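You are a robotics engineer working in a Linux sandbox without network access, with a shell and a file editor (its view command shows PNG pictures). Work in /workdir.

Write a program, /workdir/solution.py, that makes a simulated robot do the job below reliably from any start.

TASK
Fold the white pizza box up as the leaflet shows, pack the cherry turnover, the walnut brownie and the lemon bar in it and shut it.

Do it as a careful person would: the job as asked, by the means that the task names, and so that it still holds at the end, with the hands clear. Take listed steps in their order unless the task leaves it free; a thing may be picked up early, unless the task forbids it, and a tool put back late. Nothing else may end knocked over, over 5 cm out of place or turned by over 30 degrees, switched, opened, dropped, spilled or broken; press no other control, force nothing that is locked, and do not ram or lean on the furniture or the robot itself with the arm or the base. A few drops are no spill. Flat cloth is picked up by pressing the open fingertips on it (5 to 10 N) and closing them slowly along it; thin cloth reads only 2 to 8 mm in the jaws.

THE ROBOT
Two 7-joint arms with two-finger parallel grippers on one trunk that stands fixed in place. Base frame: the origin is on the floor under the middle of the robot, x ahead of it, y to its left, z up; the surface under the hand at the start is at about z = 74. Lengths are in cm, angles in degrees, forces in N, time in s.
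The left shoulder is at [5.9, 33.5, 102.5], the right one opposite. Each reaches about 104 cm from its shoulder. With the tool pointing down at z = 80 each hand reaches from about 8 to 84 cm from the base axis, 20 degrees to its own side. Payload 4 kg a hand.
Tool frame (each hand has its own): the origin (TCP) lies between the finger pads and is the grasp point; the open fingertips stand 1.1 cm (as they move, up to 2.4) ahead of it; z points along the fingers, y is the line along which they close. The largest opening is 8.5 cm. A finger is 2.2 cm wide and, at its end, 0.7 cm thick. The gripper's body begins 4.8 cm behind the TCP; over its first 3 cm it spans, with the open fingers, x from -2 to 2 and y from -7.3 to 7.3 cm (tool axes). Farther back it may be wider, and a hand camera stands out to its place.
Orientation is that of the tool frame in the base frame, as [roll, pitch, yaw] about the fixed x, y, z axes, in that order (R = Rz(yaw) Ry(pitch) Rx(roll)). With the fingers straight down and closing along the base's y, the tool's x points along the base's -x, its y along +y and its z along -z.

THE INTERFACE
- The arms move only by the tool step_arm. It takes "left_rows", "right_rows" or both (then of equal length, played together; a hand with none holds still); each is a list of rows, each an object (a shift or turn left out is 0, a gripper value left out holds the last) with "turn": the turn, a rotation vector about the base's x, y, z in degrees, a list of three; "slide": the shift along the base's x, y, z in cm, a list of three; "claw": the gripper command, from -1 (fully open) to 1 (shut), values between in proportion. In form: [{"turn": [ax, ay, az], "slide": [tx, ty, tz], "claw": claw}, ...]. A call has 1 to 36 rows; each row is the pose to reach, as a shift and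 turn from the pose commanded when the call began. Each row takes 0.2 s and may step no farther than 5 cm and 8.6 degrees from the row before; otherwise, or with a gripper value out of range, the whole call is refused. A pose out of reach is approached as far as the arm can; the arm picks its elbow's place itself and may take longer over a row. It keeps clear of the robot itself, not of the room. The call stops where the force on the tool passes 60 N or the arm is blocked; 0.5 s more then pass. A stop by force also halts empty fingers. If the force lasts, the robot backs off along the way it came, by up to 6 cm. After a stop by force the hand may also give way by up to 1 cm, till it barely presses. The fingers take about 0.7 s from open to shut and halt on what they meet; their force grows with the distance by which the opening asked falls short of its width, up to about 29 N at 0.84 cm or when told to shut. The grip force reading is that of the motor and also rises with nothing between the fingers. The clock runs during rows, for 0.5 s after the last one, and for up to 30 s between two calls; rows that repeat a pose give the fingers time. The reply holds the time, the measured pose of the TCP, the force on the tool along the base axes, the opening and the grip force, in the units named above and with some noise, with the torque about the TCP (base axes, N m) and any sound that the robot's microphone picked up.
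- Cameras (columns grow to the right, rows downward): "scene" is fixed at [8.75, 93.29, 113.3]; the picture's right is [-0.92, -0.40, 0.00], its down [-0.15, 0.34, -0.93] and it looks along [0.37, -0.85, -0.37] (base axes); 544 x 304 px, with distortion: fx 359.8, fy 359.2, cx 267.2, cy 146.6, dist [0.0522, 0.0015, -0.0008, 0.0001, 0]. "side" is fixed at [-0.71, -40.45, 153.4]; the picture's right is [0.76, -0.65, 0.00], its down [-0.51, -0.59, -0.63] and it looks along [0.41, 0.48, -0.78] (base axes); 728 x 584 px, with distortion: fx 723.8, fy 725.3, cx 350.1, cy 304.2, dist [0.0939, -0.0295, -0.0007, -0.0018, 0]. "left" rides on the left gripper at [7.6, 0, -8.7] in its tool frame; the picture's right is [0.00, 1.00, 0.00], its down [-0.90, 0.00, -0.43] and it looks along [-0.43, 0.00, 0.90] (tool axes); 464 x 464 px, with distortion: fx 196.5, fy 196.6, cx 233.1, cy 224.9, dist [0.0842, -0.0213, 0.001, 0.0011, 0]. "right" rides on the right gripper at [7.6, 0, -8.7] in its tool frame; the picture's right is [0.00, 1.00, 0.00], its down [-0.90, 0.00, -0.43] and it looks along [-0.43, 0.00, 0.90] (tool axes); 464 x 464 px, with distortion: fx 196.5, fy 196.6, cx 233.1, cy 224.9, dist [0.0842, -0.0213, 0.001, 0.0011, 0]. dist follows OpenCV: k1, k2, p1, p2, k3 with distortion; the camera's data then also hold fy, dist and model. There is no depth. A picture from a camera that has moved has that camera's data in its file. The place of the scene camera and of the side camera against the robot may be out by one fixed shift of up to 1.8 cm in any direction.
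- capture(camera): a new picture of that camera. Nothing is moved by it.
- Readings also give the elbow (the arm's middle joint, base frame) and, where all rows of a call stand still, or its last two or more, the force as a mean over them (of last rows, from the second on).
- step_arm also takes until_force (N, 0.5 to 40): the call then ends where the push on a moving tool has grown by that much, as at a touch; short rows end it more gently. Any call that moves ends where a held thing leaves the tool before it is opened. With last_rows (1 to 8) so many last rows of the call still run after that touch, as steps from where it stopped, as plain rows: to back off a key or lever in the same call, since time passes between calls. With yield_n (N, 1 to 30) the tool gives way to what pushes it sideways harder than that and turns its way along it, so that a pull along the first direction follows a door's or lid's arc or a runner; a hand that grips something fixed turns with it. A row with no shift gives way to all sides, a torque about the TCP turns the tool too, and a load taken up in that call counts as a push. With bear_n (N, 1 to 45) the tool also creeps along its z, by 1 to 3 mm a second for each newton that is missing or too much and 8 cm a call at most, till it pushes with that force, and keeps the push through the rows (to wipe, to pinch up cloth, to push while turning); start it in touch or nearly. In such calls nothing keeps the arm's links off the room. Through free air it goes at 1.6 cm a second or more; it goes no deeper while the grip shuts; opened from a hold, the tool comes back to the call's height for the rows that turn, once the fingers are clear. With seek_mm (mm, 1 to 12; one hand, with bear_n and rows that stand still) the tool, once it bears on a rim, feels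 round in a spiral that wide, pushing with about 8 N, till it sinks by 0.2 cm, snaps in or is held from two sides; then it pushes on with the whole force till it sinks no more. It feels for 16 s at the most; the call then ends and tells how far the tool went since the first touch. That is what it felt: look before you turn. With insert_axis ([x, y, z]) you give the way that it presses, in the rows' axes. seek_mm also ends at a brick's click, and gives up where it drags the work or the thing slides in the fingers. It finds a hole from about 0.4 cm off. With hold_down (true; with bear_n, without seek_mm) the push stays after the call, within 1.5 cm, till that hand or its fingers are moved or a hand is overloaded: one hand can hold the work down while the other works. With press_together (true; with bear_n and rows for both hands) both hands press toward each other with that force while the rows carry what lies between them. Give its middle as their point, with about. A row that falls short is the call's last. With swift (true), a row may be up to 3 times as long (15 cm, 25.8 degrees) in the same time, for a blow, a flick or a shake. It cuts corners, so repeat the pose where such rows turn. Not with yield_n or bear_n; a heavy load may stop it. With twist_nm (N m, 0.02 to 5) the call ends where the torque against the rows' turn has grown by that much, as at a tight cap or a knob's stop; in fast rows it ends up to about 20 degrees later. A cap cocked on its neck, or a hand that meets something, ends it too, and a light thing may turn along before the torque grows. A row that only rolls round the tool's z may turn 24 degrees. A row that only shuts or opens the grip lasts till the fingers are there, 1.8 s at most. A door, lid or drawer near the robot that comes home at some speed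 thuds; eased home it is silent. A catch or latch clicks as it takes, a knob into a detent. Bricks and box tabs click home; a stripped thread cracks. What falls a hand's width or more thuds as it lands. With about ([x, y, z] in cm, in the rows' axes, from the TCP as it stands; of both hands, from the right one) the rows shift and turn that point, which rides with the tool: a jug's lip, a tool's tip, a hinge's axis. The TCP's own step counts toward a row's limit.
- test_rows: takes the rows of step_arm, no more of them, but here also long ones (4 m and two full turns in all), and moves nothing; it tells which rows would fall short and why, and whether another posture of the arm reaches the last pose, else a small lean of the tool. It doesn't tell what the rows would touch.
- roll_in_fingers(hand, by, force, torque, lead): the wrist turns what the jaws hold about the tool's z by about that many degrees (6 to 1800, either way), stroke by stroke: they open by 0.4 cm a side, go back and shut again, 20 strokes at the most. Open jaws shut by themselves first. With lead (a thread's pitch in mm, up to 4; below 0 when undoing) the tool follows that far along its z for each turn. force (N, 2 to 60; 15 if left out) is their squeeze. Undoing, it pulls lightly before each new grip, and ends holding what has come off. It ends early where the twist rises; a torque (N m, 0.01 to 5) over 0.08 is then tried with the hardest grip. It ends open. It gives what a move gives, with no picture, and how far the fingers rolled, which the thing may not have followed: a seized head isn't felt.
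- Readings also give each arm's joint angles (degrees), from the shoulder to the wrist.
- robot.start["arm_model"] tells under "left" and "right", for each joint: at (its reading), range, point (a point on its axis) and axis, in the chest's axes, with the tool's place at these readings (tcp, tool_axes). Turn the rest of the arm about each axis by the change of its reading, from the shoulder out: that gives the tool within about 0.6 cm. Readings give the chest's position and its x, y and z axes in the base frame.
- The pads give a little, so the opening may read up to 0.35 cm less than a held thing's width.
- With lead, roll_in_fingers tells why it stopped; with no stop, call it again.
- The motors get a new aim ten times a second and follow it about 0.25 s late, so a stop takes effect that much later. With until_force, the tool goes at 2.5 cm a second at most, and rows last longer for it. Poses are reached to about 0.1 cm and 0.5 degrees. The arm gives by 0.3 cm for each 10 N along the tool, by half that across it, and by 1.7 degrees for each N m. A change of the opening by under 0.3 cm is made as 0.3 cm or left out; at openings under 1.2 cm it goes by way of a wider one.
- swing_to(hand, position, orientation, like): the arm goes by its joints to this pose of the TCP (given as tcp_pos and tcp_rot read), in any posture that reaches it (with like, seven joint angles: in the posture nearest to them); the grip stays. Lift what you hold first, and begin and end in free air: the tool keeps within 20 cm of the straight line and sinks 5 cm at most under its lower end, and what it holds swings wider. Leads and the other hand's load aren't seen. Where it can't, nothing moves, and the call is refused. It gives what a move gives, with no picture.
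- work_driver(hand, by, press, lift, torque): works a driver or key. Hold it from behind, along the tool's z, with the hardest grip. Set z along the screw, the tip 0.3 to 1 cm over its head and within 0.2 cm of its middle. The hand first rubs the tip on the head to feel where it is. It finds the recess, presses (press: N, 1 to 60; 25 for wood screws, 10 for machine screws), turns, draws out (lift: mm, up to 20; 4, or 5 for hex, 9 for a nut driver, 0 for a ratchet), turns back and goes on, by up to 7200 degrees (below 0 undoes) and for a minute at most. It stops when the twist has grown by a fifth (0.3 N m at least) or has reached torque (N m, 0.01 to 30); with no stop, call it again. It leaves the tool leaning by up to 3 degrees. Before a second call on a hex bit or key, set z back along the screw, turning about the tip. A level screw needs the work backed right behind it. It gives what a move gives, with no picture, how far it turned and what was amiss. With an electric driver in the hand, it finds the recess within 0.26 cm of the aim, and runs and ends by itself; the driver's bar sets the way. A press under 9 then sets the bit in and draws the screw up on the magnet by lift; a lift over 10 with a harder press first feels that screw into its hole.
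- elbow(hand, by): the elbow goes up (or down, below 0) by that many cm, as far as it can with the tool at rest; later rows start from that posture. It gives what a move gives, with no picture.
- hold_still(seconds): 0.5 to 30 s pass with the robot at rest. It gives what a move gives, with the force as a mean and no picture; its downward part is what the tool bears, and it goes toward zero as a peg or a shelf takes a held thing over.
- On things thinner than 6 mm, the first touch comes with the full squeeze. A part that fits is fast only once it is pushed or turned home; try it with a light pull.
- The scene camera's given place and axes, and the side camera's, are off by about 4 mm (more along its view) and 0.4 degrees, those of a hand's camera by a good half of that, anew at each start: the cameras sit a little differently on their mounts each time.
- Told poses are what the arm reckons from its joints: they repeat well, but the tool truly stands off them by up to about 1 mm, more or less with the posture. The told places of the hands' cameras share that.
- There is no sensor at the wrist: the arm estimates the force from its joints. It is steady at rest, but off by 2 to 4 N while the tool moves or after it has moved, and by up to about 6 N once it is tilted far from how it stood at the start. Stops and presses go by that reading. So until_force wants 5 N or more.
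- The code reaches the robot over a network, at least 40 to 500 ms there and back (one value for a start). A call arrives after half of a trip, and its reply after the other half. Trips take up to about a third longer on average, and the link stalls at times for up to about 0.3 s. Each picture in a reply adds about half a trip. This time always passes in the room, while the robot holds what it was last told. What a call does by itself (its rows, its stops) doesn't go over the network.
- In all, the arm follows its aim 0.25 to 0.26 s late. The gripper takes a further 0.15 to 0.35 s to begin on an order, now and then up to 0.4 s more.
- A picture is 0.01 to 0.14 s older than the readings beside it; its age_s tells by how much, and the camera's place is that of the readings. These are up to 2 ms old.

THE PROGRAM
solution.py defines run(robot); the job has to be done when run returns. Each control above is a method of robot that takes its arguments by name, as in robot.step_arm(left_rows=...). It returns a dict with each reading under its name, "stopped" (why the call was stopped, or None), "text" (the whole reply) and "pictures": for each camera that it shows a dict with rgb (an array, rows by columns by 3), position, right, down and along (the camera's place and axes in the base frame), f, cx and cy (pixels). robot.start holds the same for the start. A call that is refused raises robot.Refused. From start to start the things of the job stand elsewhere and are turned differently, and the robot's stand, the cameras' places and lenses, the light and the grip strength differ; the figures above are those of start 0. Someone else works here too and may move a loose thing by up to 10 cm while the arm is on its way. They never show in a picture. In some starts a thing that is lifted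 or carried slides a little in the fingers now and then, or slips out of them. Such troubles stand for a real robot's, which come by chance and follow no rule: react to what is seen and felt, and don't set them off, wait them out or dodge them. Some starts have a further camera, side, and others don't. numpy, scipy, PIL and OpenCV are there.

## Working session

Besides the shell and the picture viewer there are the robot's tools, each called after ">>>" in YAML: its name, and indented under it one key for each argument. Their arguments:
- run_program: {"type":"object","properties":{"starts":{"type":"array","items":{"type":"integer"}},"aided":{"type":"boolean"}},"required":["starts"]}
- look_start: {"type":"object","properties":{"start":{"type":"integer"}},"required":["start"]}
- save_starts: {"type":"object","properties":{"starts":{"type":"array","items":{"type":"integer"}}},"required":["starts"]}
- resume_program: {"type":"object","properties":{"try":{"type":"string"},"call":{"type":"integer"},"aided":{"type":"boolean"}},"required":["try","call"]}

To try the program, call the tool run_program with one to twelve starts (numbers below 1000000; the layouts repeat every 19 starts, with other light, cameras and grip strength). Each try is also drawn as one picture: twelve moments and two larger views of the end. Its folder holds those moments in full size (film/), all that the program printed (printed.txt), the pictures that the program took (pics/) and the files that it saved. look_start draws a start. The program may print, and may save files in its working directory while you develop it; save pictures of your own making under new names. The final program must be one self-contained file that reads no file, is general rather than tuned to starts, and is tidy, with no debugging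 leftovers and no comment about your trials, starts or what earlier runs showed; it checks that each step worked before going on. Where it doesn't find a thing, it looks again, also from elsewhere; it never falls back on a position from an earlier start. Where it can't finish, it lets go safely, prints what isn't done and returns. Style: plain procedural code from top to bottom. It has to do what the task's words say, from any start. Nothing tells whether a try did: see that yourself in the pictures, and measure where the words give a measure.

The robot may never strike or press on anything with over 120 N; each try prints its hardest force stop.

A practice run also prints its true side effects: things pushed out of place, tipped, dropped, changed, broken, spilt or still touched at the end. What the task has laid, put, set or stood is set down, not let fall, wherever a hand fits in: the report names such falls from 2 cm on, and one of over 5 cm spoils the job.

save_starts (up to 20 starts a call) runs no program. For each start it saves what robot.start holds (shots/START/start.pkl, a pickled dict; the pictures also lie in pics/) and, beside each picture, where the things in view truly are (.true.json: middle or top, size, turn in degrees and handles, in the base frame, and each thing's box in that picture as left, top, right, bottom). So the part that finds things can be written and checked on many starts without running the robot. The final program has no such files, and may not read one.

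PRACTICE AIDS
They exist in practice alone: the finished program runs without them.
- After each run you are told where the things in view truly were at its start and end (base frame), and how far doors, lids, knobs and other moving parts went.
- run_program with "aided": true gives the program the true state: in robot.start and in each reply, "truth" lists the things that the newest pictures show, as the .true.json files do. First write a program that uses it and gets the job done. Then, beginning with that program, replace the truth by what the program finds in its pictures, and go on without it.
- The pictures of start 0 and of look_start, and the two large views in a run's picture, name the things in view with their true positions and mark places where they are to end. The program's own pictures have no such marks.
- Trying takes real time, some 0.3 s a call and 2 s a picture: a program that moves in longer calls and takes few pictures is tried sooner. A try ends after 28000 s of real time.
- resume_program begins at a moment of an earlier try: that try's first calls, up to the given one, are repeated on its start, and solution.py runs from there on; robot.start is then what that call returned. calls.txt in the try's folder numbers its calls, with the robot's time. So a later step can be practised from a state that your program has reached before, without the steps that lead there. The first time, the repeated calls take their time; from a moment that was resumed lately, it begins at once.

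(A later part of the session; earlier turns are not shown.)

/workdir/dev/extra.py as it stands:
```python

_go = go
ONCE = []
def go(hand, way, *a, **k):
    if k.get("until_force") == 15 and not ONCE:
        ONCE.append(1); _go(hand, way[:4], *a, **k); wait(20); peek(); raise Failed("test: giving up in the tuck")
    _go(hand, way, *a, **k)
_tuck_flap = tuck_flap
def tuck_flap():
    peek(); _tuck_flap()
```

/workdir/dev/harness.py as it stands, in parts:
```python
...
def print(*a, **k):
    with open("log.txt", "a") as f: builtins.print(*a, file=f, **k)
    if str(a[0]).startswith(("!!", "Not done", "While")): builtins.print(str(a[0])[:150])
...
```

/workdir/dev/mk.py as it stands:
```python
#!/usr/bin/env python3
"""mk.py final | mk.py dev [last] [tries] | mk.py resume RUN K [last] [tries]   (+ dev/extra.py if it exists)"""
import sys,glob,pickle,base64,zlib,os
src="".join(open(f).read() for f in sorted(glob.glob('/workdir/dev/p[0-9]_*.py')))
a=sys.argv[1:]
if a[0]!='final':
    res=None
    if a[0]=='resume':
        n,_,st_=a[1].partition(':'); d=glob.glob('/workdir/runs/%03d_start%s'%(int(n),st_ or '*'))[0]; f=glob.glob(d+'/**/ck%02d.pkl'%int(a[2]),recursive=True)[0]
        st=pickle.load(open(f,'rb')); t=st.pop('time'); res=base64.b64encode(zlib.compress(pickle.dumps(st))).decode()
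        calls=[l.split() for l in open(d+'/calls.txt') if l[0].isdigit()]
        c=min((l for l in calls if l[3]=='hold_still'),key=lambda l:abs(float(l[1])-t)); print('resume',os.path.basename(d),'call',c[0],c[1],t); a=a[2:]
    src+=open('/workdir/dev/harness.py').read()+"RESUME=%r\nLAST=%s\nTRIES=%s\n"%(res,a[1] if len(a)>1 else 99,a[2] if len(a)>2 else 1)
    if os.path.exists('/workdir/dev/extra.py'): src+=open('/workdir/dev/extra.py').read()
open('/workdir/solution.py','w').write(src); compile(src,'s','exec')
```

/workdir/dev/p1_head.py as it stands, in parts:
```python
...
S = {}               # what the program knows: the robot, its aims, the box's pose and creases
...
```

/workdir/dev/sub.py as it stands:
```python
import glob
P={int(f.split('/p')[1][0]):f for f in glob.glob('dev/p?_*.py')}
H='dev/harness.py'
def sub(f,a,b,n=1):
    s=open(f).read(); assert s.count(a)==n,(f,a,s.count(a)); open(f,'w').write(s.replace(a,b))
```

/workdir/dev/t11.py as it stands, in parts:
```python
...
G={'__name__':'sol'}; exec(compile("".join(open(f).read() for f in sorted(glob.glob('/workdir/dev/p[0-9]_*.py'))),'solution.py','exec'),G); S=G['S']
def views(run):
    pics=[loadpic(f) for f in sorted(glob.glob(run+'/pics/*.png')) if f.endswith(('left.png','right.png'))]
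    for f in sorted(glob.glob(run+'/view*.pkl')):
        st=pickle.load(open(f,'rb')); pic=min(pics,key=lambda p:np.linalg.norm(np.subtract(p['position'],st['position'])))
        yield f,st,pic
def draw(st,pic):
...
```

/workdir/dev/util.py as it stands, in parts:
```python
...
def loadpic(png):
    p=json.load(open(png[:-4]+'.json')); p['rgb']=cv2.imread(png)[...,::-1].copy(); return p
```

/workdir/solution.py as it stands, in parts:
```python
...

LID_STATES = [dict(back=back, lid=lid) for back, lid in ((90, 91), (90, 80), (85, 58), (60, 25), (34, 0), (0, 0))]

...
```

```bash
cd /workdir && rm dev/extra.py && cat > dev/t12.py <<'EOF'
import sys; sys.path.insert(0,'/workdir/dev')
from t11 import *
cands=[(b,l) for b in (0,28,34,40,46,52,60,85,90) for l in (0,12,22,32,42,58,80,91)]
for run in ('runs/050_start210','runs/051_start210'):
    for f,st,pic in views(run):
        if st['camera']!='right' or st['position'][2]<108 or 'lid' not in st['truth'] or not 5<st['truth']['lid']['now']<80: continue
        S.update({n:st[n] for n in ('box','creases','mount','edge')}); v=G['view_of'](pic,'right')
        ev=G['table_map'](v,0.5*(~v['table']&~v['gripper'])-v['table']); ev[G['MAP_X']<S['edge']+1]=0
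        sc={c:np.sum(ev*G['cover'](v,G['box_solids'](dict(back=c[0],lid=c[1])),S['box'])) for c in cands}
        print(f,np.round(st['position']),'true lid %.0f'%st['truth']['lid']['now'],[(c,int(sc[c])) for c in sorted(sc,key=sc.get)[::-1][:5]])
        for c in ((0,0),(34,0),(40,22),(40,42),(46,42),(60,22),(85,58)):
            S['creases'].update(back=c[0],lid=c[1]); print('    ',c,int(sc[c]),'%d/%.2f'%draw(dict(st,creases=S['creases']),pic)[1:],end='')
        print()
EOF
OMP_NUM_THREADS=1 python3 dev/t12.py
```

```text
runs/050_start210/view007.pkl [ 34.  -4. 108.] true lid 40 [((90, 0), 3719), ((60, 32), 3693), ((52, 42), 3457), ((28, 58), 3432), ((34, 58), 3222)]
     (0, 0) 1844 149/0.70     (34, 0) 2273 157/0.73     (40, 22) 1918 163/0.81     (40, 42) 2534 199/0.91     (46, 42) 3205 197/0.91     (60, 22) 1877 169/0.76     (85, 58) 598 132/0.62
```

```bash
cd /workdir && cat > dev/t12.py <<'EOF'
import sys; sys.path.insert(0,'/workdir/dev')
from t11 import *
C=[(90,91),(90,80),(85,58),(60,25),(42,42),(38,22),(34,0),(0,0)]
print(' '*26+''.join('%15s'%(c,) for c in C))
def report(tag,st,pic):
    S.update({n:st[n] for n in ('box','creases','mount','edge')}); v=G['view_of'](pic,'right')
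    ev=G['table_map'](v,0.5*(~v['table']&~v['gripper'])-v['table']); ev[G['MAP_X']<S['edge']+1]=0
    sc=[];ft=[]
    for c in C:
        so=G['box_solids'](dict(back=c[0],lid=c[1])); sc.append(np.sum(ev*G['cover'](v,so,S['box']))); ft.append(G['fit'](v,so,S['box'],(),0.5)[1:])
    print('%-26s'%tag+''.join(' %5d%s%3d/%.2f%s'%(s,'*' if s==max(sc) else ' ',f[0],f[1],'*' if f[1]==max(g[1] for g in ft) else ' ') for s,f in zip(sc,ft)))
for run in sorted(glob.glob('runs/05[01]_*'))+sorted(glob.glob('runs/049_*'))+sorted(glob.glob('runs/044_*'))[:6]:
    for f,st,pic in views(run):
        if st['camera']!='right' or not st['creases']['flap'] or st['position'][2]<106 or pic['along'][1]<0.25 or pic['along'][0]>0.55: continue
        report(f[5:8]+f[14:17]+' z%d lid %s'%(st['position'][2],st['truth'].get('lid',{}).get('now')),st,pic)
base=next(st for f,st,pic in views('runs/050_start210'))
for f in sorted(glob.glob('runs/048_start210/pics/5*right.png')):
    pic=loadpic(f)
    if pic['position'][2]>106 and pic['along'][1]>0.25 and pic['along'][0]<0.55: report('048 '+f[-13:],dict(base,box=np.array([40.6,6.9,2.5])),pic)
EOF
OMP_NUM_THREADS=1 python3 dev/t12.py
```

```text
                                 (90, 91)       (90, 80)       (85, 58)       (60, 25)       (42, 42)       (38, 22)        (34, 0)         (0, 0)
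050210 z108 lid None         883 125/0.71    818 115/0.65    869 118/0.55  -1783 141/0.66  -1562 142/0.65  -2439 142/0.64  -1504 139/0.63   1727*217/0.99*
050210 z108 lid 40.1         861 121/0.68    802 116/0.64    598 119/0.55   2366 174/0.79   2720*199/0.92*  1921 163/0.80   2273 152/0.71   1844 143/0.67 
050210 z108 lid 91.8         905*177/0.99*   845 172/0.96    561 179/0.83  -6019 120/0.56  -5604 120/0.55  -5941 122/0.53  -4696 121/0.54  -1174 120/0.54 
051210 z108 lid -0.0         881 124/0.70    816 114/0.64    866 118/0.55  -1802 140/0.65  -1586 141/0.65  -2447 142/0.63  -1512 139/0.63   1725*216/0.99*
051210 z107 lid 43.9         913 123/0.69    842 117/0.65    649 118/0.55   1421 161/0.75   1760 167/0.79*  1276 157/0.78   1852 152/0.73   1873*144/0.67 
051210 z107 lid 91.1         871*178/1.00*   807 166/0.92    546 173/0.81  -5854 119/0.55  -5484 118/0.54  -5944 119/0.53  -4715 118/0.53  -1202 118/0.53 
049208 z108 lid None         917 124/0.70    852 115/0.65    462 118/0.55  -4517 139/0.65  -3604 140/0.65  -3279 141/0.66  -1670 140/0.63   1843*217/0.99*
049208 z108 lid 92.1         940*175/0.98*   879 166/0.92    414 176/0.82  -7441 116/0.54  -6555 116/0.53  -6204 117/0.54  -4635 116/0.52  -1131 116/0.52 
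049210 z108 lid None         885 127/0.71    820 116/0.64    874 119/0.56  -1734 141/0.66  -1536 142/0.65  -2448 143/0.64  -1502 141/0.64   1719*219/0.99*
049210 z108 lid 91.5         908*178/1.00*   842 170/0.94    589 177/0.82  -5754 120/0.55  -5405 119/0.54  -5836 120/0.53  -4678 119/0.53  -1158 119/0.54 
049211 z108 lid None         926 125/0.71    875 122/0.69    485 121/0.57  -4450 137/0.64  -3519 140/0.65  -2742 140/0.65  -1667 138/0.62   1845*218/1.00*
049211 z108 lid 91.9         959*176/0.99*   912 168/0.93    464 179/0.83  -7452 119/0.55  -6509 119/0.54  -6911 119/0.54  -4603 119/0.53  -1106 121/0.55 
049215 z108 lid None         943 124/0.70    886 114/0.64    467 122/0.57  -4427 141/0.65  -3513 142/0.65  -4067 141/0.64  -1625 140/0.63   1878*218/0.99*
049215 z108 lid 92.7         904*176/0.99*   847 168/0.93    381 175/0.81  -7445 119/0.55  -6507 119/0.54  -7027 119/0.54  -4659 119/0.53  -1158 120/0.54 
044112 z108 lid None         929 126/0.71    869 120/0.67    549 120/0.56  -3759 141/0.65  -3165 142/0.65  -4046 142/0.64  -1581 140/0.63   1904*219/1.00*
044112 z108 lid 92.2         919*178/1.00*   855 173/0.96    499 180/0.84  -6934 121/0.56  -6330 121/0.55  -7124 121/0.54  -4656 121/0.54  -1143 122/0.55 
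044113 z108 lid None         919 124/0.70    853 118/0.66    483 117/0.55  -4456 136/0.64  -3604 138/0.64  -3034 139/0.65  -1664 137/0.62   1852*217/0.99*
044113 z108 lid 91.8         906*178/0.99*   847 172/0.95    394 176/0.83  -7470 120/0.57  -6601 121/0.55  -5938 121/0.55  -4681 121/0.54  -1160 122/0.55 
044114 z108 lid None         919 121/0.69    871 112/0.63    745 120/0.56  -4296 139/0.66  -3530 140/0.65  -4127 140/0.65  -1694 138/0.62   1798*216/0.99*
044114 z108 lid 91.7         957*178/1.00*   888 170/0.94    712 180/0.84  -7272 121/0.56  -6517 121/0.56  -7019 121/0.55  -4639 121/0.54  -1128 122/0.55 
044115 z108 lid None         940 123/0.69    883 111/0.62    991 122/0.56  -1238 140/0.65  -1110 140/0.65  -2061 139/0.65  -1317 138/0.62   1870*215/0.98*
044115 z107 lid 92.1         920*178/1.00*   868 168/0.93    661 180/0.84  -5709 121/0.56  -5789 121/0.55  -4840 121/0.56  -4321 121/0.54  -1141 121/0.55 
044116 z108 lid None         921 123/0.70    862 114/0.64    460 119/0.56  -3518 142/0.67  -3188 142/0.66  -2083 142/0.66  -1149 140/0.65   1844*217/0.99*
044116 z108 lid 92.1         935*178/1.00*   879 168/0.93    416 176/0.82  -7387 121/0.56  -6478 120/0.55  -6936 120/0.55  -4626 120/0.54  -1130 120/0.54 
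044117 z108 lid None         924 124/0.70    846 120/0.67    500 119/0.56  -4485 139/0.64  -3581 140/0.65  -3789 140/0.62  -1644 138/0.62   1856*218/0.99*
044117 z108 lid 92.0         921*178/1.00*   853 174/0.97    425 181/0.84  -7485 120/0.55  -6593 119/0.54  -6766 119/0.52  -4660 119/0.53  -1158 119/0.54 
048 519_right.png            765 124/0.69    716 116/0.64    487 120/0.56   3093 159/0.79   3114 161/0.81   3606*194/0.87*  2917 156/0.79   1647 150/0.68 
048 544_right.png            798 123/0.69    751 118/0.66    509 119/0.56   3109 158/0.80   3164 160/0.80   3711*195/0.86*  3009 156/0.80   1709 149/0.67 
048 567_right.png            822 123/0.69    774 116/0.64    524 120/0.56   3115 158/0.79   3211 160/0.80   3932*195/0.87*  3156 155/0.79   1784 149/0.67 
048 593_right.png            864 120/0.67    808 113/0.63    562 117/0.54   3186 155/0.79   3283 158/0.80   4092*194/0.86*  3267 152/0.78   1873 148/0.67 
```

```bash
cd /workdir && python3 - <<'EOF'
import sys; sys.path.insert(0,'dev')
from sub import *
sub(P[7],'(85, 58), (60, 25), (34, 0), (0, 0))]','(85, 58), (46, 43), (38, 22), (34, 0), (0, 0))]')
sub('dev/t12.py','(60,25),(42,42),(38,22)','(46,43),(38,22)')
EOF
OMP_NUM_THREADS=1 python3 dev/t12.py | cut -c1-150 | head -12; python3 dev/mk.py final; OMP_NUM_THREADS=1 python3 dev/mock.py; diff dev/bak/final_047.py solution.py; awk 'length>130' solution.py | wc -l; grep -n "open(\|pickle\|truth\|TRUTH" solution.py
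```

```text
                                 (90, 91)       (90, 80)       (85, 58)       (46, 43)       (38, 22)        (34, 0)         (0, 0)
050210 z108 lid None         883 125/0.71    818 115/0.65    869 118/0.55   -867 143/0.67  -2439 142/0.64  -1504 139/0.63   1727*217/0.99*
050210 z108 lid 40.1         861 121/0.68    802 116/0.64    598 119/0.55   3408*195/0.90*  1921 163/0.80   2273 152/0.71   1844 143/0.67 
050210 z108 lid 91.8         905*177/0.99*   845 172/0.96    561 179/0.83  -4962 120/0.56  -5941 122/0.53  -4696 121/0.54  -1174 120/0.54 
051210 z108 lid -0.0         881 124/0.70    816 114/0.64    866 118/0.55   -878 142/0.66  -2447 142/0.63  -1512 139/0.63   1725*216/0.99*
051210 z107 lid 43.9         913 123/0.69    842 117/0.65    649 118/0.55   2461*194/0.92*  1276 157/0.78   1852 152/0.73   1873 144/0.67 
051210 z107 lid 91.1         871*178/1.00*   807 166/0.92    546 173/0.81  -4812 119/0.55  -5944 119/0.53  -4715 118/0.53  -1202 118/0.53 
049208 z108 lid None         917 124/0.70    852 115/0.65    462 118/0.55  -3313 141/0.65  -3279 141/0.66  -1670 140/0.63   1843*217/0.99*
049208 z108 lid 92.1         940*175/0.98*   879 166/0.92    414 176/0.82  -6263 116/0.53  -6204 117/0.54  -4635 116/0.52  -1131 116/0.52 
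049210 z108 lid None         885 127/0.71    820 116/0.64    874 119/0.56   -826 144/0.67  -2448 143/0.64  -1502 141/0.64   1719*219/0.99*
049210 z108 lid 91.5         908*178/1.00*   842 170/0.94    589 177/0.82  -4726 120/0.56  -5836 120/0.53  -4678 119/0.53  -1158 119/0.54 
049211 z108 lid None         926 125/0.71    875 122/0.69    485 121/0.57  -3264 139/0.65  -2742 140/0.65  -1667 138/0.62   1845*218/1.00*
The box is folded, packed and shut.
mock ended: t=1040 calls=418 real=12
1133c1133
< LID_STATES = [dict(back=back, lid=lid) for back, lid in ((90, 91), (90, 80), (85, 58), (60, 25), (34, 0), (0, 0))]
---
> LID_STATES = [dict(back=back, lid=lid) for back, lid in ((90, 91), (90, 80), (85, 58), (46, 43), (38, 22), (34, 0), (0, 0))]
1194c1194,1195
<     go("right", [(p - 4 * axes[:, 2], axes, None), (p - 4 * axes[:, 2] + [0, -10, 6], axes, None)])
---
>     go("right", [(p - 4 * axes[:, 2], axes, None)])
>     park("right")
1236a1238,1239
>     else:
>         park("right", 26)
1
```

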